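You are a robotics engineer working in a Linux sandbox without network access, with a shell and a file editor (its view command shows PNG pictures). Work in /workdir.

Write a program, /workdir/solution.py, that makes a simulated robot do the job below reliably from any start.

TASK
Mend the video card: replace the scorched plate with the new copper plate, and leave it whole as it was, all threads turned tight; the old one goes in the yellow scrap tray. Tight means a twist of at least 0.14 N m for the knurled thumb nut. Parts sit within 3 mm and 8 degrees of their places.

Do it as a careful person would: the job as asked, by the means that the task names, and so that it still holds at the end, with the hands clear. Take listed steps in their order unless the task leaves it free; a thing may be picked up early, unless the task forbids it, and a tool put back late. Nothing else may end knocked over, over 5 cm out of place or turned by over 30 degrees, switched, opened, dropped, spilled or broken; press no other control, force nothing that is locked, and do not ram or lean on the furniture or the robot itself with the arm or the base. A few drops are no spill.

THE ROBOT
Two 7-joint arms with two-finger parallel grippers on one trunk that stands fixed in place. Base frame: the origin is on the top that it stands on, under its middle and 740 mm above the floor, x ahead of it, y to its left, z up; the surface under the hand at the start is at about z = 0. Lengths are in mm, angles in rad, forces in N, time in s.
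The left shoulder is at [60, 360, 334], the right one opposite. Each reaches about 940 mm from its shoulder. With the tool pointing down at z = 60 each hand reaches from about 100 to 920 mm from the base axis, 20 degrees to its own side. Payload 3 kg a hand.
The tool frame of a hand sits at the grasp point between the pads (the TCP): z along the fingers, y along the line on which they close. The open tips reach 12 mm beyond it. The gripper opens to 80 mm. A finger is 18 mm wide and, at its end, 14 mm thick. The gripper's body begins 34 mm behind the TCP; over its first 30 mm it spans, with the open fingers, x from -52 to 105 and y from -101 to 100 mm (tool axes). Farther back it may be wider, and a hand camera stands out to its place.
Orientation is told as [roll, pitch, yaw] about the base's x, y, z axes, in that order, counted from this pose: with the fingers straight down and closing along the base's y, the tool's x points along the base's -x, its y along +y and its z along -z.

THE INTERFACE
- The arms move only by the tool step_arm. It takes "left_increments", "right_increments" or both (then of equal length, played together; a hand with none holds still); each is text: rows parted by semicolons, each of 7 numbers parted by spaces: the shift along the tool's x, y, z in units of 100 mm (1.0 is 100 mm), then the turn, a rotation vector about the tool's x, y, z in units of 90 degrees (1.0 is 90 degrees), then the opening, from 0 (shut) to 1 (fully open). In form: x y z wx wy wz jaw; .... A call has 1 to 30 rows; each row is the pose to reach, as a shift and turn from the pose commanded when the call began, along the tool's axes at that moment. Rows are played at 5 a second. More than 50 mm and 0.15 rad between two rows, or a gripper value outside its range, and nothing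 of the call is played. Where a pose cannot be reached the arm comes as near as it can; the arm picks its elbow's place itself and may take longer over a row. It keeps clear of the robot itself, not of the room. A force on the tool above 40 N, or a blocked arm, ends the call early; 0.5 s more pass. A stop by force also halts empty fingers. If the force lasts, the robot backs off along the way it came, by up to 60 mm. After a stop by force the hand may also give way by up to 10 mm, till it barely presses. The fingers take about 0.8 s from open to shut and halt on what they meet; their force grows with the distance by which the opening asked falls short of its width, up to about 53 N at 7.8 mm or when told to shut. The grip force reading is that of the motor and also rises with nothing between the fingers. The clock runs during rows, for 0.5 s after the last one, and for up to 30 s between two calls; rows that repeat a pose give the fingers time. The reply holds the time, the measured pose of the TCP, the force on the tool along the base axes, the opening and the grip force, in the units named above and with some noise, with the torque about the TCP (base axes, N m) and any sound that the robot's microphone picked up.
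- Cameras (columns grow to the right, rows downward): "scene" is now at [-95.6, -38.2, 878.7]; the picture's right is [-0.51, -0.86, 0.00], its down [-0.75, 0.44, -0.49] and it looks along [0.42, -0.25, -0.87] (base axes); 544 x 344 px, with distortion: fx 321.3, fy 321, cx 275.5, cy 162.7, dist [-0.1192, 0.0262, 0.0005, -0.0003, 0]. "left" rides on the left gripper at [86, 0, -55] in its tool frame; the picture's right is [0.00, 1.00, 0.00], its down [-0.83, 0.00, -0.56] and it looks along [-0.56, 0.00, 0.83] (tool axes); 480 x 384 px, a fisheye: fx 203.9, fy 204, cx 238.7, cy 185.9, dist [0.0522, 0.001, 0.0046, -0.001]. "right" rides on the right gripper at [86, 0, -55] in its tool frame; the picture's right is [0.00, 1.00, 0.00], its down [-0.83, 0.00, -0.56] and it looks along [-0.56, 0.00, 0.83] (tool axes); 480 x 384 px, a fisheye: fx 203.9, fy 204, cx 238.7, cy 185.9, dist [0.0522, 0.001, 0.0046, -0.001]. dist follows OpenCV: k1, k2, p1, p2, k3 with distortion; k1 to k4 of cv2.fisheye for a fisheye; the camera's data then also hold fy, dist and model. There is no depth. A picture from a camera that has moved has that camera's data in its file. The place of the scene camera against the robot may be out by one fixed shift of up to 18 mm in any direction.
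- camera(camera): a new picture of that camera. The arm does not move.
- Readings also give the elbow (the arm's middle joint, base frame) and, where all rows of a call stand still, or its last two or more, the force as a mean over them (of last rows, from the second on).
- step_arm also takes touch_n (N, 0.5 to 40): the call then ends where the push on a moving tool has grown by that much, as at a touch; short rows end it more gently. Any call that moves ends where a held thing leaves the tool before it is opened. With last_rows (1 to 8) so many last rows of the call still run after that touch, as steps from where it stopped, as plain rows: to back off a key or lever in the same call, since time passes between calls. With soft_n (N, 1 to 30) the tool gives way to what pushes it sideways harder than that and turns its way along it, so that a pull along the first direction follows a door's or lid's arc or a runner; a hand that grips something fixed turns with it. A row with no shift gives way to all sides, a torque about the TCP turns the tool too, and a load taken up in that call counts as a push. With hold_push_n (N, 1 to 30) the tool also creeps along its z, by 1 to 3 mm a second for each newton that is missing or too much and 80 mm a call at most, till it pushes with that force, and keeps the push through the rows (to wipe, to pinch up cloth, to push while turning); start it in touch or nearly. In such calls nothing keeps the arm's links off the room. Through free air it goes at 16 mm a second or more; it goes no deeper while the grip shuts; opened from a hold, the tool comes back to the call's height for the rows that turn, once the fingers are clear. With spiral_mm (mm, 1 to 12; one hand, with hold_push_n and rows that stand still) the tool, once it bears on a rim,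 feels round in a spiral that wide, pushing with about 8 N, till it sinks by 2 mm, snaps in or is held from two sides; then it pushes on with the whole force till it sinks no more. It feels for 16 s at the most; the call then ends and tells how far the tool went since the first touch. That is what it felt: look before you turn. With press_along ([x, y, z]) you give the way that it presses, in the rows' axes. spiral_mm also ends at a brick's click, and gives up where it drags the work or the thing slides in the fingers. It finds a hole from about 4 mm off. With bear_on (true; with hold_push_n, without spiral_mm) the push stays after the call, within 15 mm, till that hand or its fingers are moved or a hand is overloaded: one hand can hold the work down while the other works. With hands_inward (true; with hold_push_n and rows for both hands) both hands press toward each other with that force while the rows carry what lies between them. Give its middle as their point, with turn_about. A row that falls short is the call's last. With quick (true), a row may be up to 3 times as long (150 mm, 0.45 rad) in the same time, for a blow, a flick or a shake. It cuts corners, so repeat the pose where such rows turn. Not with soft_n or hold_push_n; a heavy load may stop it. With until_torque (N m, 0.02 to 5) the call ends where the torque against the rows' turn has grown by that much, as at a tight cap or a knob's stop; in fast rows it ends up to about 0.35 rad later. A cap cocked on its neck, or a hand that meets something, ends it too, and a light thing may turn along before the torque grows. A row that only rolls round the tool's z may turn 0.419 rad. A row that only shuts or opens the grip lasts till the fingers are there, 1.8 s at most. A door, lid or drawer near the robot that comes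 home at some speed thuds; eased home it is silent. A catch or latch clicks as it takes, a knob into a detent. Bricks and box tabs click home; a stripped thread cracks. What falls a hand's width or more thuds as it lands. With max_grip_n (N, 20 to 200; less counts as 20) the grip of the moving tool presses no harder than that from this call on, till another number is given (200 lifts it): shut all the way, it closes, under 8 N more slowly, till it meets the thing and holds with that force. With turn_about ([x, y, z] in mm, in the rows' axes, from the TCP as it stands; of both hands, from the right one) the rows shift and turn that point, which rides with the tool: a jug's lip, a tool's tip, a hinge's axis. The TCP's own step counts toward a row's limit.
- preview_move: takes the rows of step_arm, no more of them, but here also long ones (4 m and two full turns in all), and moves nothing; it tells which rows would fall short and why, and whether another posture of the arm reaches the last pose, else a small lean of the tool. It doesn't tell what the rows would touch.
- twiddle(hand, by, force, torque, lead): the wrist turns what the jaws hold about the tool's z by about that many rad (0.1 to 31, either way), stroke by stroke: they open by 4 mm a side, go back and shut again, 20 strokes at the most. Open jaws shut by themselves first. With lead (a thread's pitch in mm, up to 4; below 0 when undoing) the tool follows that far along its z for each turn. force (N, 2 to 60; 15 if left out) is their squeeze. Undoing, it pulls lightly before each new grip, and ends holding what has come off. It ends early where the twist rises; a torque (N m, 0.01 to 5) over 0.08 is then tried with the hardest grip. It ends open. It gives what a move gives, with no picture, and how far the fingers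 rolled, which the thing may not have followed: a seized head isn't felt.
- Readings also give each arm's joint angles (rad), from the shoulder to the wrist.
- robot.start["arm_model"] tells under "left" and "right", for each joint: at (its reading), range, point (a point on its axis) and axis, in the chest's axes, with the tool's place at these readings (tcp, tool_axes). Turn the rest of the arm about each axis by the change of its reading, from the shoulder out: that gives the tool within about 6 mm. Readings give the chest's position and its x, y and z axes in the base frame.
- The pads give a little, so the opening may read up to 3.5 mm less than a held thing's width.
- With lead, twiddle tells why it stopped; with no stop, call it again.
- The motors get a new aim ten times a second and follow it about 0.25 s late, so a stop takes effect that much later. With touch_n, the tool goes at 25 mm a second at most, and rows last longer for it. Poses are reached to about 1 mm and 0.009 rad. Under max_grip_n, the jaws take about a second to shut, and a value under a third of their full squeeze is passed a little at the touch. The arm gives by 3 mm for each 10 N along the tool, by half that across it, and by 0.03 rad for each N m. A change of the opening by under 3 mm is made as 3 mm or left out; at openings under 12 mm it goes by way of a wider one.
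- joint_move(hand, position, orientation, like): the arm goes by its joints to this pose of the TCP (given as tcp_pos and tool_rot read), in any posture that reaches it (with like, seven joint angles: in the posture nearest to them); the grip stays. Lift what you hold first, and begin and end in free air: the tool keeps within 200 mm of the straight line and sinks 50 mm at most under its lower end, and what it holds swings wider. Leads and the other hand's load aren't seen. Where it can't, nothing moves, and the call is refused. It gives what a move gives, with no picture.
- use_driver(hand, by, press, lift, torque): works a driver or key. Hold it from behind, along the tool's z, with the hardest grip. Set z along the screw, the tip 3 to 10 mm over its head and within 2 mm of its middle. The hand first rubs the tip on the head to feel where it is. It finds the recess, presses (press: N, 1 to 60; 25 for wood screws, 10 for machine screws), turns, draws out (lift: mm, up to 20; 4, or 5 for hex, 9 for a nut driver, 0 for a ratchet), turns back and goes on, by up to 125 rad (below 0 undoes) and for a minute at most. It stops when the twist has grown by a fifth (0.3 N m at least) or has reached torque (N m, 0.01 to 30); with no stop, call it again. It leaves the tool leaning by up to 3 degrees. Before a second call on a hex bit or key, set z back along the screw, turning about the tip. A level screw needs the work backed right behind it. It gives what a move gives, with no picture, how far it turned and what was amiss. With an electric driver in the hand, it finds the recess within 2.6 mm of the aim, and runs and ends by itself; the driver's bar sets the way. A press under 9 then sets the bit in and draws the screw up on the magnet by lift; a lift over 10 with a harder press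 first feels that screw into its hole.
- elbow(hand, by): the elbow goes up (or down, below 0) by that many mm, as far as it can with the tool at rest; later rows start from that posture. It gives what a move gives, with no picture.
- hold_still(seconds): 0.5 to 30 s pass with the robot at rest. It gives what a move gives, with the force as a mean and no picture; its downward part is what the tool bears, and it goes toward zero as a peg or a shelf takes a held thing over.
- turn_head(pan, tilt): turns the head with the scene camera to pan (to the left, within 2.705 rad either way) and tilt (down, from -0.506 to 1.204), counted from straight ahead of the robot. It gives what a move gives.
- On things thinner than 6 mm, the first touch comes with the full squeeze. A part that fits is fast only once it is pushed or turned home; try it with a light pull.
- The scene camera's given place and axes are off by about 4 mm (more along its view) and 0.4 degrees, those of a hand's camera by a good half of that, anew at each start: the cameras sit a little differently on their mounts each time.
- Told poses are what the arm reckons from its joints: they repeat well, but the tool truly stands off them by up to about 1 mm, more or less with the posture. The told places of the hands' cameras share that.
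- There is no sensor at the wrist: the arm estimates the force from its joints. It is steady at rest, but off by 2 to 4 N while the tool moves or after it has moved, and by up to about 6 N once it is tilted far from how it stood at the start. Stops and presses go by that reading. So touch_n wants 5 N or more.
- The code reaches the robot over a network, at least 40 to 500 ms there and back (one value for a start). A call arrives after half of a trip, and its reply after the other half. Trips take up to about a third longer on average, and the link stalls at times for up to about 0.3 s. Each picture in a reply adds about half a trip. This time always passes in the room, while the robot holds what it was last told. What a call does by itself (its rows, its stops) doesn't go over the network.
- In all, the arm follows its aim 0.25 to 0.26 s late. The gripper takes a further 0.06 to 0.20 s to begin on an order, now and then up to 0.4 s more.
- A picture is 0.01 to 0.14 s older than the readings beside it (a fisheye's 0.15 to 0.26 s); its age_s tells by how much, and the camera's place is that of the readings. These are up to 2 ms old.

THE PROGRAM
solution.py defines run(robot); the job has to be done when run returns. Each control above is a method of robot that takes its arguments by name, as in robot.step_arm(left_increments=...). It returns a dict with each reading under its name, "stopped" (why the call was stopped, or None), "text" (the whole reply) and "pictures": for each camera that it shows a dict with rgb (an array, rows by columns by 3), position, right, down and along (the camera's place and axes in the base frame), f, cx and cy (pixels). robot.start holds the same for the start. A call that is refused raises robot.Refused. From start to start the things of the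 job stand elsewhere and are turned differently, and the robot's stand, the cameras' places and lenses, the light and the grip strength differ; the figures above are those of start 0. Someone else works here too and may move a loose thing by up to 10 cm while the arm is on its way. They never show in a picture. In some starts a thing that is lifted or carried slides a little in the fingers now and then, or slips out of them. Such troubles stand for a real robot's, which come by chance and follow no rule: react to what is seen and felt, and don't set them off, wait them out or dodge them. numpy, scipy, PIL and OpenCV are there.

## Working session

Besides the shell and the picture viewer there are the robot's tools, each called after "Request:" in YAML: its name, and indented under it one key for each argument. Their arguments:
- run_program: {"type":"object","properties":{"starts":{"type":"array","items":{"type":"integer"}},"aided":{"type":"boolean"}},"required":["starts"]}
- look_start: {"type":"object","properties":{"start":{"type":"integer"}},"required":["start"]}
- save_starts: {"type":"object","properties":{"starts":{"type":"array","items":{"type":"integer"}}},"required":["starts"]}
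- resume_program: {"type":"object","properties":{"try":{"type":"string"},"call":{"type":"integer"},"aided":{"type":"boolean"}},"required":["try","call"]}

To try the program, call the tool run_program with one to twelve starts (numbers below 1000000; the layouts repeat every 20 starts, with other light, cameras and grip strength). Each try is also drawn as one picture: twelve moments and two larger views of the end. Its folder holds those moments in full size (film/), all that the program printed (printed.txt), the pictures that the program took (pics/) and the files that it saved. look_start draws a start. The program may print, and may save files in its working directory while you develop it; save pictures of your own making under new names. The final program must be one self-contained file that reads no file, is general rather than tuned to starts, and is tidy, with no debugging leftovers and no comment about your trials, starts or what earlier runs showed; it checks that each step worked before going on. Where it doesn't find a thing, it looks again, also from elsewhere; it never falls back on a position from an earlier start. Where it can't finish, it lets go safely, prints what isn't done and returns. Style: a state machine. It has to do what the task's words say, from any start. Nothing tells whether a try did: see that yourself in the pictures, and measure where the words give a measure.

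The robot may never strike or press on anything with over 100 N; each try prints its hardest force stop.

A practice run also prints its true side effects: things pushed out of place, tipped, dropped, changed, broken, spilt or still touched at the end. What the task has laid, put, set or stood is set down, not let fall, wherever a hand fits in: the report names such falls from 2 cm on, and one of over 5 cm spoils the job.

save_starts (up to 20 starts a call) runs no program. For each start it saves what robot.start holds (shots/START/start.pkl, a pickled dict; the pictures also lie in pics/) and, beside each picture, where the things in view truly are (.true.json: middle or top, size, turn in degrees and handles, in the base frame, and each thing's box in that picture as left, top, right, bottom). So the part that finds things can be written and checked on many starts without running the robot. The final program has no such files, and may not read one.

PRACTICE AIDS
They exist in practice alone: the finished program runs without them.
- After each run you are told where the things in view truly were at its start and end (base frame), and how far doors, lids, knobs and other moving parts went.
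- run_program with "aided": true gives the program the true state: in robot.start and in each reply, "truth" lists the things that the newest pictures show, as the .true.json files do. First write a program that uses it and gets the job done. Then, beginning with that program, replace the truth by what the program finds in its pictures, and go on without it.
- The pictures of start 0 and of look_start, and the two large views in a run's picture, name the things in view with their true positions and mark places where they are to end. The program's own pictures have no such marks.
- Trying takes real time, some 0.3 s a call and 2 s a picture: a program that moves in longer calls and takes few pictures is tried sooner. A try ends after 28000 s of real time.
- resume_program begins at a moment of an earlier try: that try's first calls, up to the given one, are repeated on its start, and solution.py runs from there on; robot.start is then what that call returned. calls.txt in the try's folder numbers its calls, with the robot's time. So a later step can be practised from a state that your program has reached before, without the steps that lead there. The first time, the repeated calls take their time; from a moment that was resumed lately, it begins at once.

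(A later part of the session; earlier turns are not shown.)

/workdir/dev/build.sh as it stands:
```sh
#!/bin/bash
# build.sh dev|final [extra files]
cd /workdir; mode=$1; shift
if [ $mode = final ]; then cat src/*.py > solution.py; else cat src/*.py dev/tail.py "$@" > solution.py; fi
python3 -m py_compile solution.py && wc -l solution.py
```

```bash
cd /workdir; awk '/== RIGHT/{c++} c>=1' runs/044_start106/trace.txt | grep -v "fit .* [34] \[" | grep -v joint_move | head -70 | cut -c1-200
```

```text
== RIGHT_SHROUD shroud left t354
  plans 58 3.6s [-1.2  -0.92  1.61  2.88  0.85  0.91  1.67] slack 9.0
   #43 t371 l rows5  [334.0, 402.6, 66.1] [-0.002, -0.45, 2.202] F [3.0, -0.7, 2.0] Mz 0.11 w 79.9 [-1.38 -0.9   1.87  2.84  1.    0.78  1.64]  
   #44 picture 7 shroud [259.0, 377.0, 15.0] y-144.0 t180
  fit OVERTURNED_SHROUD 1 [ 257.8   378.04   29.     -0.      0.   -144.41] q0.71 moved [ 1.19 -0.87  0.   -0.   -0.   -0.53]
   #45 t372 l rows4  [332.2, 402.0, 53.5] [-0.001, -0.45, 2.194] F [1.9, -1.0, 0.4] Mz 0.14 w 24.8 [-1.42 -0.9   1.93  2.83  1.04  0.74  1.62]  
   #46 t375 l rows11 {'touch_n': 7} [333.1, 402.0, 28.7] [-0.001, -0.45, 2.196] F [2.4, -2.2, 1.8] Mz 0.05 w 24.8 [-1.52 -0.92  2.06  2.8   1.11  0.69  1.59]  
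   #47 t378 l rows3 {'max_grip_n': 20} [333.1, 401.9, 28.7] [-0.001, -0.45, 2.194] F [2.4, -2.3, 1.9] Mz 0.04 w 2.6 [-1.52 -0.92  2.06  2.8   1.11  0.69  1.59]  
   #48 t379 l rows3 {'max_grip_n': 200} [333.1, 401.9, 28.7] [0.0, -0.45, 2.194] F [2.5, -2.2, 1.9] Mz 0.04 w 2.0 [-1.52 -0.92  2.06  2.8   1.11  0.69  1.59]  
   #49 t381 l rows9 {'touch_n': 14, 'max_grip_n': 200} [332.8, 401.9, 66.3] [-0.001, -0.45, 2.196] F [2.7, -1.9, -0.5] Mz -0.05 w 2.0 [-1.38 -0.9   1.87  2.85  1.    0.77  1.64]  
   #50 picture 8 shroud [259.0, 377.0, 51.0] y-144.0 t180
  fit OVERTURNED_SHROUD 1 [ 257.68  377.36   66.33    0.25   -0.12 -144.17] q0.74 moved [ 0.28  0.38 -0.2   0.14  0.1   0.04]
  slide 0.43 [ -22.12   75.     10.35 -112.97 -112.97   25.86]
  plans 4 0.4s [-1.38 -0.9   1.87  2.85  1.    0.77  1.64] slack 9.0
   #52 t387 l rows19  [332.1, 645.4, 91.7] [0.002, 1.115, -2.882] F [3.8, -1.6, -3.8] Mz 0.16 w 2.0 [-2.23  0.43  1.05  2.77  2.24  0.73 -0.13]  
   #53 t389 l rows9 {'touch_n': 6} [332.4, 645.3, 63.2] [-0.002, 1.124, -2.885] F [3.6, -2.5, -2.7] Mz 0.19 w 2.0 [-2.13  0.56  0.91  2.73  2.24  0.74 -0.26]  
   #54 t392 l rows30 {'touch_n': 6} [332.4, 645.4, 52.0] [-0.002, 1.122, -2.885] F [3.0, -2.7, 0.0] Mz 0.21 w 2.0 [-2.11  0.61  0.87  2.71  2.24  0.73 -0.3 ]  stopped in row 9 (left hand): the force o
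   #55 t393 l rows3  [332.5, 645.4, 52.0] [-0.002, 1.124, -2.885] F [3.0, -2.7, 0.0] Mz 0.21 w 25.1 [-2.11  0.61  0.87  2.71  2.24  0.73 -0.3 ]  
   #56 t395 l rows5  [310.3, 639.3, 63.4] [-0.004, 1.124, -2.887] F [4.1, -3.2, -3.2] Mz 0.26 w 25.1 [-2.19  0.53  0.9   2.77  2.17  0.76 -0.23]  
   #57 t397 l rows8  [310.6, 639.1, 115.3] [0.003, 0.679, -2.881] F [2.6, -1.4, -1.4] Mz 0.07 w 25.1 [-2.47  0.22  1.58  2.74  2.19  0.24  0.3 ]  
  plans 72 0.0s [-1.94 -1.1   1.48  2.73  1.29  1.17  1.91] slack 25.0
   #63 t405 l rows3  [351.3, 572.6, 149.7] [0.001, 0.0, -2.883] F [4.5, -0.5, -1.9] Mz 0.05 w 79.9 [-1.93 -1.03  1.48  2.73  1.26  1.12  1.92]  
   #64 picture 9 shroud [365.0, 577.0, 29.0] y-75.0 t90
   #66 t409 l rows3  [351.3, 572.5, 149.5] [0.002, 0.002, 2.047] F [1.6, -2.5, 0.1] Mz 0.13 w 79.9 [-1.93 -1.02  1.48  2.73  1.25  1.11  0.58]  
   #67 picture 10 shroud [365.0, 577.0, 29.0] y-75.0 t90
   #69 t413 l rows3  [351.7, 572.2, 149.7] [-0.002, 0.004, 0.698] F [1.6, -1.9, -0.3] Mz 0.07 w 79.9 [-1.92 -0.95  1.47  2.74  1.21  1.05 -0.75]  
   #70 picture 11 shroud [365.0, 577.0, 29.0] y-75.0 t90
   #72 t417 l rows3  [351.8, 572.3, 149.6] [-0.004, -0.002, -0.651] F [0.9, -0.4, -0.4] Mz 0.11 w 79.9 [-1.92 -0.94  1.47  2.74  1.21  1.04 -2.1 ]  
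   #73 picture 12 shroud [365.0, 577.0, 29.0] y-75.0 t90
== RIGHT_SHROUD shroud left t417
  plans 122 2.0s [-2.07  0.37  1.55  2.7  -0.6   0.8  -2.85] slack 31.0
   #79 t437 l rows3  [375.6, 503.0, 93.9] [0.003, -0.248, -2.88] F [3.8, -1.0, 0.4] Mz 0.07 w 79.9 [-1.91  0.4   1.37  2.69 -0.68  0.75 -2.8 ]  
   #80 picture 13 shroud [365.0, 577.0, 29.0] y-75.0 t90
  fit TIPPED_SHROUD 1 [374.78 580.23  58.     0.     0.   -74.55] q0.67 moved [-0.17 -0.07 -0.   -0.    0.    0.5 ]
   #81 t438 l rows4  [376.4, 503.0, 81.7] [0.002, -0.248, -2.871] F [1.3, -2.0, 0.8] Mz 0.13 w 35.6 [-1.81  0.41  1.26  2.68 -0.72  0.73 -2.77]  
   #82 t441 l rows11 {'touch_n': 7} [376.7, 502.8, 56.9] [0.003, -0.248, -2.871] F [2.3, -3.0, 1.0] Mz 0.02 w 35.6 [-1.67  0.47  1.09  2.66 -0.82  0.7  -2.69]  
   #83 t444 l rows3 {'max_grip_n': 20} [376.7, 502.8, 56.8] [0.002, -0.248, -2.871] F [2.4, -3.0, 1.1] Mz 0.01 w 2.6 [-1.67  0.47  1.09  2.66 -0.82  0.69 -2.69]  
   #84 t445 l rows3 {'max_grip_n': 200} [376.7, 502.8, 56.8] [0.002, -0.248, -2.871] F [2.4, -3.0, 1.1] Mz 0.0 w 2.6 [-1.67  0.47  1.09  2.66 -0.82  0.69 -2.69]  
   #85 t448 l rows9 {'touch_n': 14, 'max_grip_n': 200} [376.2, 502.6, 94.6] [0.003, -0.248, -2.871] F [1.8, -1.4, -2.7] Mz 0.05 w 2.6 [-1.9   0.39  1.37  2.69 -0.66  0.75 -2.8 ]  
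   #86 picture 14 shroud [365.0, 576.0, 66.0] y-74.0 t90
  fit TIPPED_SHROUD 1 [374.72 579.7   95.75  -1.05   0.37 -74.65] q0.67 moved [ 0.32  0.47  0.17 -0.98 -0.15 -0.19]
  slide 1.11 [  17.9   -75.     -5.77 -119.72 -119.72   14.92]
  plans 6 0.4s [-1.9   0.39  1.37  2.69 -0.66  0.75 -2.8 ] slack 29.1
   #88 t454 l rows23  [441.8, 579.2, 70.6] [0.0, 0.803, -1.313] F [2.0, -1.8, 1.0] Mz 0.12 w 2.6 [-1.09  0.46  0.78  2.46 -1.49  1.12 -0.41]  
   #89 t456 l rows9 {'touch_n': 6} [442.8, 578.7, 42.8] [0.0, 0.803, -1.314] F [3.4, -2.2, 0.1] Mz 0.17 w 2.6 [-1.04  0.56  0.72  2.42 -1.55  1.14 -0.36]  
   #90 t459 l rows24 {'touch_n': 6} [442.7, 578.8, 33.0] [0.0, 0.803, -1.314] F [2.1, -2.2, 1.1] Mz 0.0 w 2.6 [-1.03  0.58  0.7   2.41 -1.57  1.15 -0.35]  stopped in row 9 (left hand): the force on th
   #91 t460 l rows3  [442.7, 578.7, 33.0] [0.0, 0.803, -1.314] F [2.1, -2.3, 1.4] Mz 0.01 w 35.6 [-1.03  0.58  0.7   2.41 -1.57  1.15 -0.35]  
   #92 t462 l rows5  [447.4, 561.4, 50.8] [0.0, 0.803, -1.314] F [1.1, -0.7, 0.4] Mz -0.06 w 35.6 [-1.02  0.53  0.74  2.43 -1.5   1.15 -0.36]  
   #93 t464 l rows8  [446.8, 561.4, 115.0] [0.007, 0.679, -1.306] F [2.4, -0.7, 0.9] Mz 0.08 w 35.6 [-1.17  0.26  0.86  2.52 -1.27  0.93 -0.58]  
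  plans 72 0.0s [-1.24 -0.2   0.7   2.81  0.27  0.5  -1.09] slack 37.6
   #98 t470 l rows3  [368.1, 567.7, 150.2] [-0.002, 0.003, -0.307] F [3.6, -3.1, -0.8] Mz 0.11 w 79.9 [-1.16 -0.18  0.61  2.81  0.22  0.5  -1.06]  
   #99 picture 15 shroud [349.0, 602.0, 15.0] y18.0 t0
   #101 t474 l rows3  [368.2, 567.7, 150.0] [-0.003, 0.004, -1.656] F [1.5, -4.3, -1.1] Mz 0.1 w 79.9 [-1.05 -0.17  0.5   2.81  0.17  0.49 -2.37]  
   #102 picture 16 shroud [349.0, 602.0, 15.0] y18.0 t0
   #105 t481 l rows3  [368.3, 567.8, 150.3] [0.002, 0.0, 1.044] F [2.6, -2.3, 0.3] Mz 0.22 w 79.9 [-1.13 -0.18  0.58  2.81  0.21  0.49  0.3 ]  
   #106 picture 17 shroud [349.0, 602.0, 15.0] y18.0 t0
   #108 t485 l rows3  [368.2, 567.6, 150.0] [0.002, -0.003, 2.395] F [3.5, -1.9, -1.1] Mz 0.18 w 79.9 [-1.16 -0.18  0.61  2.81  0.22  0.5   1.65]  
   #109 picture 18 shroud [349.0, 602.0, 15.0] y18.0 t0
== PARK_COOLER heat sink left t485
  plans 165 2.7s [-0.64  0.39  1.37  2.64  2.62 -0.48 -1.17] slack 9.0
   #117 t506 l rows4  [258.2, 194.6, 83.3] [0.002, 0.148, 0.786] F [1.2, -2.7, -0.6] Mz 0.0 w 79.9 [-0.44  0.43  1.19  2.66  2.47 -0.41 -1.01]  
   #118 picture 19 sink [258.0, 194.0, 30.0] y-135.0 t0; fan [282.0, 217.0, 42.0] y-135.0 t0; fan [235.0, 171.0, 42.0] y-135.0 t0; shroud [349.0, 602.0, 15.0] y18.0 t0
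  fit SINK 1 [ 258.99  194.67   48.      0.      0.   -135.15] q0.80 moved [-0.15  0.44  0.    0.    0.   -0.03]
   #119 t508 l rows1  [259.0, 194.9, 71.3] [0.002, 0.15, 0.786] F [0.9, -1.1, -1.3] Mz 0.06 w 79.9 [-0.36  0.44  1.11  2.66  2.42 -0.38 -0.96]  
   #120 t511 l rows13 {'touch_n': 7} [258.9, 194.6, 37.4] [0.002, 0.148, 0.784] F [1.8, -3.2, -0.4] Mz 0.12 w 79.9 [-0.12  0.46  0.88  2.66  2.29 -0.27 -0.82]  
   #121 t514 l rows3 {'max_grip_n': 20} [258.8, 194.7, 37.3] [0.002, 0.148, 0.784] F [1.6, -3.0, -0.2] Mz 0.12 w 57.8 [-0.12  0.46  0.88  2.67  2.29 -0.27 -0.82]  
   #122 t515 l rows3 {'max_grip_n': 200} [258.8, 194.6, 37.3] [0.002, 0.148, 0.784] F [1.8, -3.0, -0.3] Mz 0.11 w 57.8 [-0.12  0.46  0.88  2.66  2.29 -0.27 -0.82]  
   #123 t518 l rows13 {'touch_n': 14, 'max_grip_n': 200} [259.0, 194.6, 94.2] [0.002, 0.148, 0.784] F [4.2, -2.6, -2.9] Mz 0.05 w 57.8 [-0.52  0.43  1.27  2.66  2.48 -0.44 -1.02]  
   #124 picture 20 sink [259.0, 194.0, 87.0] y-135.0 t0; fan [282.0, 217.0, 99.0] y-135.0 t0; fan [235.0, 171.0, 99.0] y-135.0 t0; shroud [349.0, 602.0, 15.0] y18.0 t0
  fit SINK 1 [ 258.99  194.38  105.74   -0.14    0.   -134.95] q0.92 moved [ 0.34  0.12  0.84  0.07 -0.1   0.15]
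```

Request:
resume_program:
  try: "034_start1"
  call: 291
  aided: true

```text
start 1: the program ran to its end; ended at 880 s after 103 calls; force stops 0; side effects: none; picture: runs/045_start1/film.png
truly, at the start (base frame, mm): copper plate middle [211.0, -490.0, 16.0], turned -105.0 degrees; wide heat sink middle [245.0, -280.0, 30.0], turned -90.0 degrees; card fan middle [245.0, -247.0, 42.0], turned -90.0 degrees; card fan middle [245.0, -313.0, 42.0], turned -90.0 degrees; fan shroud middle [245.0, -280.0, 37.0], turned -90.0 degrees; knurled thumb nut middle [245.0, -194.0, 64.0], turned -90.0 degrees; knurled thumb nut middle [245.0, -366.0, 64.0], turned -90.0 degrees; yellow scrap tray top [366.0, -568.0, 4.0], turned 90.0 degrees; video card leaflet middle [540.0, -227.0, 133.0], turned -98.0 degrees; yellow scrap tray middle [366.0, -568.0, 12.0], turned -90.0 degrees; plate holder middle [201.0, -527.0, 7.0], turned -105.0 degrees; white keycap middle [339.0, 192.0, 6.0], turned -83.0 degrees; red keycap middle [285.0, 189.0, 6.0], turned -94.0 degrees; yellow keycap middle [341.0, 241.0, 6.0], turned -84.0 degrees
truly, at the end (base frame, mm): wide heat sink middle [245.0, -279.0, 30.0], turned -90.0 degrees; card fan middle [245.0, -246.0, 42.0], turned -90.0 degrees; card fan middle [245.0, -312.0, 42.0], turned -90.0 degrees; fan shroud middle [245.0, -281.0, 38.0], turned -90.0 degrees; knurled thumb nut middle [140.0, -116.0, 12.0], turned -98.0 degrees; knurled thumb nut middle [319.0, -463.0, 12.0], turned -45.0 degrees; scorched plate middle [363.0, -566.0, 7.0], turned -90.0 degrees; yellow scrap tray top [366.0, -568.0, 4.0], turned 90.0 degrees
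Trouble at "find the card, the tray and the copper plate": resumed.
The card is mended.
end t880 calls 103
```

```bash
cd /workdir; dev/build.sh dev; rm -rf tmp/src_046; cp -r src tmp/src_046
```

```text
2405 solution.py
```

Request:
run_program:
  starts: [106,136,131,119,135,140,141,143,148,149,152,154]
  aided: true

```text
start 106: the program ran to its end; ended at 1271 s after 596 calls; force stops 0; side effects: none; picture: runs/046_start106/film.png
truly, at the start (base frame, mm): copper plate middle [77.0, 213.0, 16.0], turned -127.0 degrees; wide heat sink middle [258.0, 194.0, 30.0], turned -135.0 degrees; card fan middle [281.0, 218.0, 42.0], turned -135.0 degrees; card fan middle [235.0, 171.0, 42.0], turned -135.0 degrees; fan shroud middle [258.0, 194.0, 37.0], turned -135.0 degrees; knurled thumb nut middle [319.0, 255.0, 64.0], turned -135.0 degrees; knurled thumb nut middle [197.0, 134.0, 64.0], turned -135.0 degrees; yellow scrap tray top [140.0, -95.0, 4.0], turned 45.0 degrees; video card leaflet middle [465.0, 48.0, 133.0], turned -136.0 degrees; green keycap middle [584.0, 533.0, 6.0], turned -49.0 degrees; red keycap middle [618.0, 498.0, 6.0], turned -139.0 degrees; purple keycap middle [621.0, 574.0, 6.0], turned -135.0 degrees; white keycap middle [659.0, 462.0, 6.0], turned -128.0 degrees; orange keycap middle [657.0, 534.0, 6.0], turned -49.0 degrees; black keycap middle [659.0, 606.0, 6.0], turned -140.0 degrees; yellow keycap middle [694.0, 494.0, 6.0], turned -129.0 degrees
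truly, at the end (base frame, mm): wide heat sink middle [257.0, 194.0, 30.0], turned -135.0 degrees; card fan middle [280.0, 218.0, 42.0], turned -135.0 degrees; card fan middle [234.0, 171.0, 42.0], turned -135.0 degrees; fan shroud middle [258.0, 195.0, 37.0], turned -135.0 degrees; knurled thumb nut middle [319.0, 255.0, 64.0], turned 123.0 degrees; knurled thumb nut middle [197.0, 134.0, 64.0], turned 178.0 degrees; scorched plate middle [138.0, -92.0, 7.0], turned 135.0 degrees; yellow scrap tray top [140.0, -95.0, 4.0], turned 45.0 degrees
Trouble at "put the thumb nuts back": the second nut is not where it was.
Trouble at "put the thumb nuts back": the arm found no way.
Trouble at "put the thumb nuts back": the second nut slid in the fingers.
Trouble at "put things right after a trouble": the second nut is not where it was.
Trouble at "put the thumb nuts back": the second nut slid in the fingers.
Trouble at "put things right after a trouble": the second nut is not where it was.
The second nut is tight with 0.22 N m.
The first nut is tight with 0.30 N m.
The card is mended.
end t1271 calls 596

start 136: the program ran to its end; ended at 1719 s after 811 calls; force stops 3, the hardest at 40 N; side effects: none; picture: runs/046_start136/film.png
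truly, at the start (base frame, mm): copper plate middle [278.0, 55.0, 16.0], turned 20.0 degrees; wide heat sink middle [95.0, -124.0, 30.0], turned 45.0 degrees; card fan middle [72.0, -147.0, 42.0], turned 45.0 degrees; card fan middle [119.0, -100.0, 42.0], turned 45.0 degrees; fan shroud middle [95.0, -124.0, 37.0], turned 45.0 degrees; knurled thumb nut middle [35.0, -185.0, 64.0], turned 45.0 degrees; knurled thumb nut middle [156.0, -63.0, 64.0], turned 45.0 degrees; yellow scrap tray top [214.0, 166.0, 4.0], turned -135.0 degrees; plate holder middle [314.0, 68.0, 7.0], turned 20.0 degrees
truly, at the end (base frame, mm): wide heat sink middle [96.0, -124.0, 30.0], turned 45.0 degrees; card fan middle [73.0, -148.0, 42.0], turned 45.0 degrees; card fan middle [119.0, -101.0, 42.0], turned 45.0 degrees; fan shroud middle [95.0, -124.0, 37.0], turned 45.0 degrees; knurled thumb nut middle [35.0, -185.0, 64.0], turned 2.0 degrees; knurled thumb nut middle [156.0, -63.0, 64.0], turned -92.0 degrees; scorched plate middle [214.0, 165.0, 7.0], turned 45.0 degrees; yellow scrap tray top [214.0, 166.0, 4.0], turned -135.0 degrees
Trouble at "undo the thumb nuts": the arm found no way.
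Trouble at "fit the copper plate": the copper plate slipped out of the fingers.
Trouble at "fit the copper plate": the copper plate slid in the fingers.
Trouble at "put the heat sink and the shroud back": the heat sink does not go into its place.
The second nut is tight with 0.49 N m.
The first nut is tight with 0.41 N m.
The card is mended.
end t1719 calls 811

start 131: the program ran to its end; ended at 1516 s after 726 calls; force stops 0; side effects: none; picture: runs/046_start131/film.png
truly, at the start (base frame, mm): copper plate middle [142.0, -541.0, 16.0], turned -72.0 degrees; wide heat sink middle [245.0, -380.0, 30.0], turned -90.0 degrees; card fan middle [245.0, -347.0, 42.0], turned -90.0 degrees; card fan middle [245.0, -413.0, 42.0], turned -90.0 degrees; fan shroud middle [245.0, -380.0, 37.0], turned -90.0 degrees; knurled thumb nut middle [245.0, -294.0, 64.0], turned -90.0 degrees; knurled thumb nut middle [245.0, -466.0, 64.0], turned -90.0 degrees; yellow scrap tray top [366.0, -668.0, 4.0], turned 90.0 degrees; video card leaflet middle [530.0, -334.0, 133.0], turned -79.0 degrees; plate holder middle [154.0, -578.0, 7.0], turned -72.0 degrees; white keycap middle [339.0, 92.0, 6.0], turned -83.0 degrees; red keycap middle [285.0, 89.0, 6.0], turned -94.0 degrees; yellow keycap middle [341.0, 141.0, 6.0], turned -84.0 degrees
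truly, at the end (base frame, mm): wide heat sink middle [245.0, -380.0, 30.0], turned -90.0 degrees; card fan middle [245.0, -347.0, 42.0], turned -90.0 degrees; card fan middle [401.0, -422.0, 6.0], turned -92.0 degrees; fan shroud middle [244.0, -380.0, 37.0], turned -90.0 degrees; knurled thumb nut middle [245.0, -294.0, 64.0], turned -180.0 degrees; knurled thumb nut middle [245.0, -466.0, 64.0], turned -6.0 degrees; scorched plate middle [369.0, -668.0, 7.0], turned -89.0 degrees; yellow scrap tray top [366.0, -668.0, 4.0], turned 90.0 degrees
Trouble at "take the shroud and the heat sink off": the heat sink slipped out of the fingers.
Trouble at "put the heat sink and the shroud back": the fingers met something at the heat sink.
Trouble at "put the heat sink and the shroud back": the shroud slipped out of the fingers.
The second nut is tight with 0.46 N m.
Trouble at "put the thumb nuts back": the first nut slipped out of the fingers.
The first nut is tight with 0.27 N m.
The card is mended.
end t1516 calls 726

start 119: the program ran to its end; ended at 967 s after 454 calls; force stops 0; side effects: none; picture: runs/046_start119/film.png
truly, at the start (base frame, mm): copper plate middle [113.0, -136.0, 16.0], turned -91.0 degrees; wide heat sink middle [195.0, -30.0, 30.0], turned -90.0 degrees; card fan middle [195.0, 3.0, 42.0], turned -90.0 degrees; card fan middle [195.0, -63.0, 42.0], turned -90.0 degrees; fan shroud middle [195.0, -30.0, 37.0], turned -90.0 degrees; knurled thumb nut middle [195.0, 56.0, 64.0], turned -90.0 degrees; knurled thumb nut middle [195.0, -116.0, 64.0], turned -90.0 degrees; yellow scrap tray top [316.0, -318.0, 4.0], turned 90.0 degrees; video card leaflet middle [551.0, -3.0, 133.0], turned -96.0 degrees; screen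 care kit leaflet middle [901.0, -40.0, 133.0], turned 90.0 degrees; yellow scrap tray middle [316.0, -318.0, 12.0], turned -90.0 degrees
truly, at the end (base frame, mm): wide heat sink middle [195.0, -30.0, 30.0], turned -91.0 degrees; card fan middle [195.0, 3.0, 42.0], turned -91.0 degrees; card fan middle [195.0, -63.0, 42.0], turned -91.0 degrees; fan shroud middle [195.0, -30.0, 37.0], turned -91.0 degrees; knurled thumb nut middle [195.0, 56.0, 64.0], turned -45.0 degrees; knurled thumb nut middle [195.0, -116.0, 64.0], turned -165.0 degrees; scorched plate middle [318.0, -318.0, 7.0], turned -90.0 degrees; yellow scrap tray top [316.0, -318.0, 4.0], turned 90.0 degrees; shortcut keypad middle [195.0, 670.0, 15.0], turned -90.0 degrees
The second nut is tight with 0.28 N m.
Trouble at "put the thumb nuts back": the first nut slid in the fingers.
The first nut is tight with 0.47 N m.
The card is mended.
end t967 calls 454

start 135: the program ran to its end; ended at 2446 s after 1086 calls; force stops 4, the hardest at 40 N; side effects: none; picture: runs/046_start135/film.png
truly, at the start (base frame, mm): copper plate middle [219.0, -79.0, 16.0], turned 60.0 degrees; wide heat sink middle [25.0, -124.0, 30.0], turned 45.0 degrees; card fan middle [1.0, -147.0, 42.0], turned 45.0 degrees; card fan middle [48.0, -100.0, 42.0], turned 45.0 degrees; fan shroud middle [25.0, -124.0, 37.0], turned 45.0 degrees; knurled thumb nut middle [-36.0, -185.0, 64.0], turned 45.0 degrees; knurled thumb nut middle [86.0, -63.0, 64.0], turned 45.0 degrees; yellow scrap tray top [143.0, 165.0, 4.0], turned -135.0 degrees; plate holder middle [239.0, -45.0, 7.0], turned 60.0 degrees
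truly, at the end (base frame, mm): copper plate middle [25.0, -124.0, 17.0], turned 45.0 degrees; wide heat sink middle [25.0, -124.0, 30.0], turned 45.0 degrees; card fan middle [1.0, -148.0, 42.0], turned 45.0 degrees; card fan middle [48.0, -101.0, 42.0], turned 45.0 degrees; fan shroud middle [25.0, -125.0, 37.0], turned 45.0 degrees; knurled thumb nut middle [-36.0, -185.0, 64.0], turned 88.0 degrees; knurled thumb nut middle [86.0, -63.0, 64.0], turned -118.0 degrees; scorched plate middle [142.0, 164.0, 7.0], turned 135.0 degrees; yellow scrap tray top [143.0, 166.0, 4.0], turned -135.0 degrees
Trouble at "undo the thumb nuts": the arm found no way.
Trouble at "undo the thumb nuts": the arm found no way.
The second nut is tight with 0.30 N m.
The first nut is tight with 0.42 N m.
The card is mended.
end t2446 calls 1086

start 140: the program ran to its end; ended at 1423 s after 588 calls; force stops 0; side effects: none; picture: runs/046_start140/film.png
truly, at the start (base frame, mm): copper plate middle [193.0, -496.0, 16.0], turned -67.0 degrees; wide heat sink middle [245.0, -280.0, 30.0], turned -90.0 degrees; card fan middle [245.0, -247.0, 42.0], turned -90.0 degrees; card fan middle [245.0, -313.0, 42.0], turned -90.0 degrees; fan shroud middle [245.0, -280.0, 37.0], turned -90.0 degrees; knurled thumb nut middle [245.0, -194.0, 64.0], turned -90.0 degrees; knurled thumb nut middle [245.0, -366.0, 64.0], turned -90.0 degrees; yellow scrap tray top [366.0, -568.0, 4.0], turned 90.0 degrees; yellow scrap tray middle [366.0, -568.0, 12.0], turned -90.0 degrees; video card leaflet middle [575.0, -270.0, 133.0], turned -100.0 degrees; plate holder middle [209.0, -532.0, 7.0], turned -67.0 degrees; white keycap middle [339.0, 192.0, 6.0], turned -83.0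 degrees; yellow keycap middle [341.0, 241.0, 6.0], turned -84.0 degrees
truly, at the end (base frame, mm): wide heat sink middle [245.0, -280.0, 30.0], turned -91.0 degrees; card fan middle [246.0, -247.0, 42.0], turned -91.0 degrees; card fan middle [245.0, -313.0, 42.0], turned -91.0 degrees; fan shroud middle [245.0, -280.0, 37.0], turned -90.0 degrees; knurled thumb nut middle [245.0, -194.0, 64.0], turned 31.0 degrees; knurled thumb nut middle [245.0, -366.0, 64.0], turned 104.0 degrees; scorched plate middle [364.0, -567.0, 7.0], turned -90.0 degrees; yellow scrap tray top [366.0, -568.0, 4.0], turned 90.0 degrees
Trouble at "put the thumb nuts back": the second nut is not where it was.
The second nut is tight with 0.20 N m.
The first nut is tight with 0.21 N m.
The card is mended.
end t1423 calls 588

start 141: the program ran to its end; ended at 1185 s after 535 calls; force stops 0; side effects: none; picture: runs/046_start141/film.png
truly, at the start (base frame, mm): copper plate middle [211.0, -490.0, 16.0], turned -105.0 degrees; wide heat sink middle [245.0, -280.0, 30.0], turned -90.0 degrees; card fan middle [245.0, -247.0, 42.0], turned -90.0 degrees; card fan middle [245.0, -313.0, 42.0], turned -90.0 degrees; fan shroud middle [245.0, -280.0, 37.0], turned -90.0 degrees; knurled thumb nut middle [245.0, -194.0, 64.0], turned -90.0 degrees; knurled thumb nut middle [245.0, -366.0, 64.0], turned -90.0 degrees; yellow scrap tray top [366.0, -568.0, 4.0], turned 90.0 degrees; video card leaflet middle [540.0, -227.0, 133.0], turned -98.0 degrees; yellow scrap tray middle [366.0, -568.0, 12.0], turned -90.0 degrees; plate holder middle [201.0, -527.0, 7.0], turned -105.0 degrees; screen care kit leaflet middle [951.0, -290.0, 133.0], turned 90.0 degrees
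truly, at the end (base frame, mm): wide heat sink middle [244.0, -280.0, 30.0], turned -90.0 degrees; card fan middle [244.0, -247.0, 42.0], turned -90.0 degrees; card fan middle [244.0, -313.0, 42.0], turned -90.0 degrees; fan shroud middle [245.0, -280.0, 37.0], turned -90.0 degrees; knurled thumb nut middle [245.0, -194.0, 64.0], turned -95.0 degrees; knurled thumb nut middle [245.0, -366.0, 64.0], turned 118.0 degrees; scorched plate middle [365.0, -568.0, 7.0], turned -90.0 degrees; yellow scrap tray top [366.0, -568.0, 4.0], turned 90.0 degrees
The second nut is tight with 0.38 N m.
The first nut is tight with 0.32 N m.
The card is mended.
end t1185 calls 535

start 143: the program ran to its end; ended at 1195 s after 520 calls; force stops 0; side effects: none; picture: runs/046_start143/film.png
truly, at the start (base frame, mm): copper plate middle [219.0, -485.0, 16.0], turned -101.0 degrees; wide heat sink middle [245.0, -280.0, 30.0], turned -90.0 degrees; card fan middle [245.0, -247.0, 42.0], turned -90.0 degrees; card fan middle [245.0, -313.0, 42.0], turned -90.0 degrees; fan shroud middle [245.0, -280.0, 37.0], turned -90.0 degrees; knurled thumb nut middle [245.0, -194.0, 64.0], turned -90.0 degrees; knurled thumb nut middle [245.0, -366.0, 64.0], turned -90.0 degrees; yellow scrap tray top [366.0, -568.0, 4.0], turned 90.0 degrees; video card leaflet middle [553.0, -391.0, 133.0], turned -95.0 degrees; yellow scrap tray middle [366.0, -568.0, 12.0], turned -90.0 degrees; plate holder middle [211.0, -523.0, 7.0], turned -101.0 degrees; screen care kit leaflet middle [951.0, -290.0, 133.0], turned 90.0 degrees
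truly, at the end (base frame, mm): wide heat sink middle [245.0, -280.0, 30.0], turned -90.0 degrees; card fan middle [245.0, -248.0, 42.0], turned -90.0 degrees; card fan middle [245.0, -314.0, 42.0], turned -90.0 degrees; fan shroud middle [244.0, -280.0, 37.0], turned -90.0 degrees; knurled thumb nut middle [245.0, -194.0, 64.0], turned -16.0 degrees; knurled thumb nut middle [245.0, -366.0, 64.0], turned 172.0 degrees; scorched plate middle [367.0, -569.0, 7.0], turned -45.0 degrees; yellow scrap tray top [366.0, -568.0, 4.0], turned 90.0 degrees
The second nut is tight with 0.25 N m.
The first nut is tight with 0.26 N m.
The card is mended.
end t1194 calls 520

start 148: the program ran to its end; ended at 930 s after 434 calls; force stops 0; side effects: none; picture: runs/046_start148/film.png
truly, at the start (base frame, mm): copper plate middle [191.0, -140.0, 16.0], turned -86.0 degrees; wide heat sink middle [195.0, 70.0, 30.0], turned -90.0 degrees; card fan middle [195.0, 103.0, 42.0], turned -90.0 degrees; card fan middle [195.0, 37.0, 42.0], turned -90.0 degrees; fan shroud middle [195.0, 70.0, 37.0], turned -90.0 degrees; knurled thumb nut middle [195.0, 156.0, 64.0], turned -90.0 degrees; knurled thumb nut middle [195.0, -16.0, 64.0], turned -90.0 degrees; yellow scrap tray top [316.0, -218.0, 4.0], turned 90.0 degrees; video card leaflet middle [538.0, 162.0, 133.0], turned -86.0 degrees; yellow scrap tray middle [316.0, -218.0, 12.0], turned -90.0 degrees; screen care kit leaflet middle [901.0, 60.0, 133.0], turned 90.0 degrees
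truly, at the end (base frame, mm): wide heat sink middle [196.0, 70.0, 30.0], turned -90.0 degrees; card fan middle [196.0, 103.0, 42.0], turned -90.0 degrees; card fan middle [196.0, 37.0, 42.0], turned -90.0 degrees; fan shroud middle [195.0, 70.0, 38.0], turned -90.0 degrees; knurled thumb nut middle [26.0, 74.0, 9.0], turned 61.0 degrees; knurled thumb nut middle [316.0, -95.0, 12.0], turned -10.0 degrees; scorched plate middle [316.0, -217.0, 7.0], turned -90.0 degrees; yellow scrap tray top [316.0, -218.0, 4.0], turned 90.0 degrees; shortcut keypad middle [195.0, 770.0, 15.0], turned -90.0 degrees
Trouble at "put the thumb nuts back": the second nut is not where it was.
Trouble at "put the thumb nuts back": the arm found no way.
Trouble at "put things right after a trouble": the arm found no way.
Trouble at "put the thumb nuts back": the arm found no way.
Trouble at "put things right after a trouble": the arm found no way.
Trouble at "put the thumb nuts back": the arm found no way.
Trouble at "put things right after a trouble": the arm found no way.
Trouble at "put the thumb nuts back": the arm found no way.
Trouble at "put things right after a trouble": the arm found no way.
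Not done: put the thumb nuts back; turn the thumb nuts tight; check the card.
end t930 calls 434

start 149: the program ran to its end; ended at 921 s after 468 calls; force stops 0; side effects: none; picture: runs/046_start149/film.png
truly, at the start (base frame, mm): copper plate middle [96.0, 203.0, 16.0], turned -118.0 degrees; wide heat sink middle [258.0, 194.0, 30.0], turned -135.0 degrees; card fan middle [281.0, 218.0, 42.0], turned -135.0 degrees; card fan middle [235.0, 171.0, 42.0], turned -135.0 degrees; fan shroud middle [258.0, 194.0, 37.0], turned -135.0 degrees; knurled thumb nut middle [319.0, 255.0, 64.0], turned -135.0 degrees; knurled thumb nut middle [197.0, 134.0, 64.0], turned -135.0 degrees; yellow scrap tray top [140.0, -95.0, 4.0], turned 45.0 degrees; video card leaflet middle [493.0, 64.0, 133.0], turned -127.0 degrees; green keycap middle [584.0, 533.0, 6.0], turned -49.0 degrees; red keycap middle [618.0, 498.0, 6.0], turned -139.0 degrees; purple keycap middle [621.0, 574.0, 6.0], turned -135.0 degrees; orange keycap middle [657.0, 534.0, 6.0], turned -49.0 degrees; white keycap middle [659.0, 462.0, 6.0], turned -128.0 degrees; black keycap middle [659.0, 606.0, 6.0], turned -140.0 degrees; yellow keycap middle [694.0, 494.0, 6.0], turned -129.0 degrees
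truly, at the end (base frame, mm): wide heat sink middle [258.0, 194.0, 30.0], turned -136.0 degrees; card fan middle [282.0, 217.0, 42.0], turned -136.0 degrees; card fan middle [234.0, 171.0, 42.0], turned -136.0 degrees; fan shroud middle [258.0, 195.0, 37.0], turned -135.0 degrees; knurled thumb nut middle [319.0, 255.0, 64.0], turned -113.0 degrees; knurled thumb nut middle [197.0, 134.0, 64.0], turned 97.0 degrees; scorched plate middle [139.0, -93.0, 7.0], turned 135.0 degrees; yellow scrap tray top [140.0, -95.0, 4.0], turned 45.0 degrees
The second nut is tight with 0.33 N m.
The first nut is tight with 0.39 N m.
The card is mended.
end t921 calls 468

start 152: the program ran to its end; ended at 815 s after 413 calls; force stops 1, the hardest at 56 N; side effects: none; picture: runs/046_start152/film.png
truly, at the start (base frame, mm): copper plate middle [171.0, -115.0, 16.0], turned -104.0 degrees; wide heat sink middle [195.0, 70.0, 30.0], turned -90.0 degrees; card fan middle [195.0, 103.0, 42.0], turned -90.0 degrees; card fan middle [195.0, 37.0, 42.0], turned -90.0 degrees; fan shroud middle [195.0, 70.0, 37.0], turned -90.0 degrees; knurled thumb nut middle [195.0, 156.0, 64.0], turned -90.0 degrees; knurled thumb nut middle [195.0, -16.0, 64.0], turned -90.0 degrees; yellow scrap tray top [316.0, -218.0, 4.0], turned 90.0 degrees; video card leaflet middle [544.0, 78.0, 133.0], turned -81.0 degrees; yellow scrap tray middle [316.0, -218.0, 12.0], turned -90.0 degrees
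truly, at the end (base frame, mm): wide heat sink middle [195.0, 70.0, 30.0], turned -90.0 degrees; card fan middle [196.0, 103.0, 42.0], turned -90.0 degrees; card fan middle [195.0, 37.0, 42.0], turned -90.0 degrees; fan shroud middle [194.0, 70.0, 37.0], turned -90.0 degrees; knurled thumb nut middle [195.0, 156.0, 64.0], turned -119.0 degrees; knurled thumb nut middle [195.0, -16.0, 64.0], turned 164.0 degrees; scorched plate middle [314.0, -218.0, 7.0], turned -90.0 degrees; yellow scrap tray top [316.0, -218.0, 4.0], turned 90.0 degrees; shortcut keypad middle [195.0, 770.0, 15.0], turned -90.0 degrees
The second nut is tight with 0.40 N m.
The first nut is tight with 0.48 N m.
The card is mended.
end t815 calls 413

start 154: the program ran to its end; ended at 1517 s after 625 calls; force stops 0; side effects: none; picture: runs/046_start154/film.png
truly, at the start (base frame, mm): copper plate middle [145.0, -593.0, 16.0], turned -66.0 degrees; wide heat sink middle [245.0, -380.0, 30.0], turned -90.0 degrees; card fan middle [245.0, -347.0, 42.0], turned -90.0 degrees; card fan middle [245.0, -413.0, 42.0], turned -90.0 degrees; fan shroud middle [245.0, -380.0, 37.0], turned -90.0 degrees; knurled thumb nut middle [245.0, -294.0, 64.0], turned -90.0 degrees; knurled thumb nut middle [245.0, -466.0, 64.0], turned -90.0 degrees; yellow scrap tray top [366.0, -668.0, 4.0], turned 90.0 degrees; plate holder middle [161.0, -629.0, 7.0], turned -66.0 degrees; video card leaflet middle [528.0, -292.0, 133.0], turned -73.0 degrees; white keycap middle [339.0, 92.0, 6.0], turned -83.0 degrees; yellow keycap middle [341.0, 141.0, 6.0], turned -84.0 degrees; yellow scrap tray middle [366.0, -668.0, 12.0], turned -90.0 degrees; red keycap middle [285.0, 89.0,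 6.0], turned -94.0 degrees; keypad leaflet middle [559.0, 320.0, 133.0], turned -90.0 degrees; orange keycap middle [287.0, 142.0, 6.0], turned -4.0 degrees
truly, at the end (base frame, mm): wide heat sink middle [244.0, -380.0, 30.0], turned -90.0 degrees; card fan middle [245.0, -347.0, 42.0], turned -90.0 degrees; card fan middle [244.0, -413.0, 42.0], turned -90.0 degrees; fan shroud middle [244.0, -380.0, 37.0], turned -90.0 degrees; knurled thumb nut middle [245.0, -294.0, 64.0], turned -87.0 degrees; knurled thumb nut middle [245.0, -466.0, 64.0], turned -152.0 degrees; scorched plate middle [365.0, -665.0, 7.0], turned -90.0 degrees; yellow scrap tray top [366.0, -668.0, 4.0], turned 90.0 degrees
Trouble at "put the thumb nuts back": the second nut slid in the fingers.
The second nut is tight with 0.28 N m.
The first nut is tight with 0.48 N m.
The card is mended.
end t1517 calls 625
```

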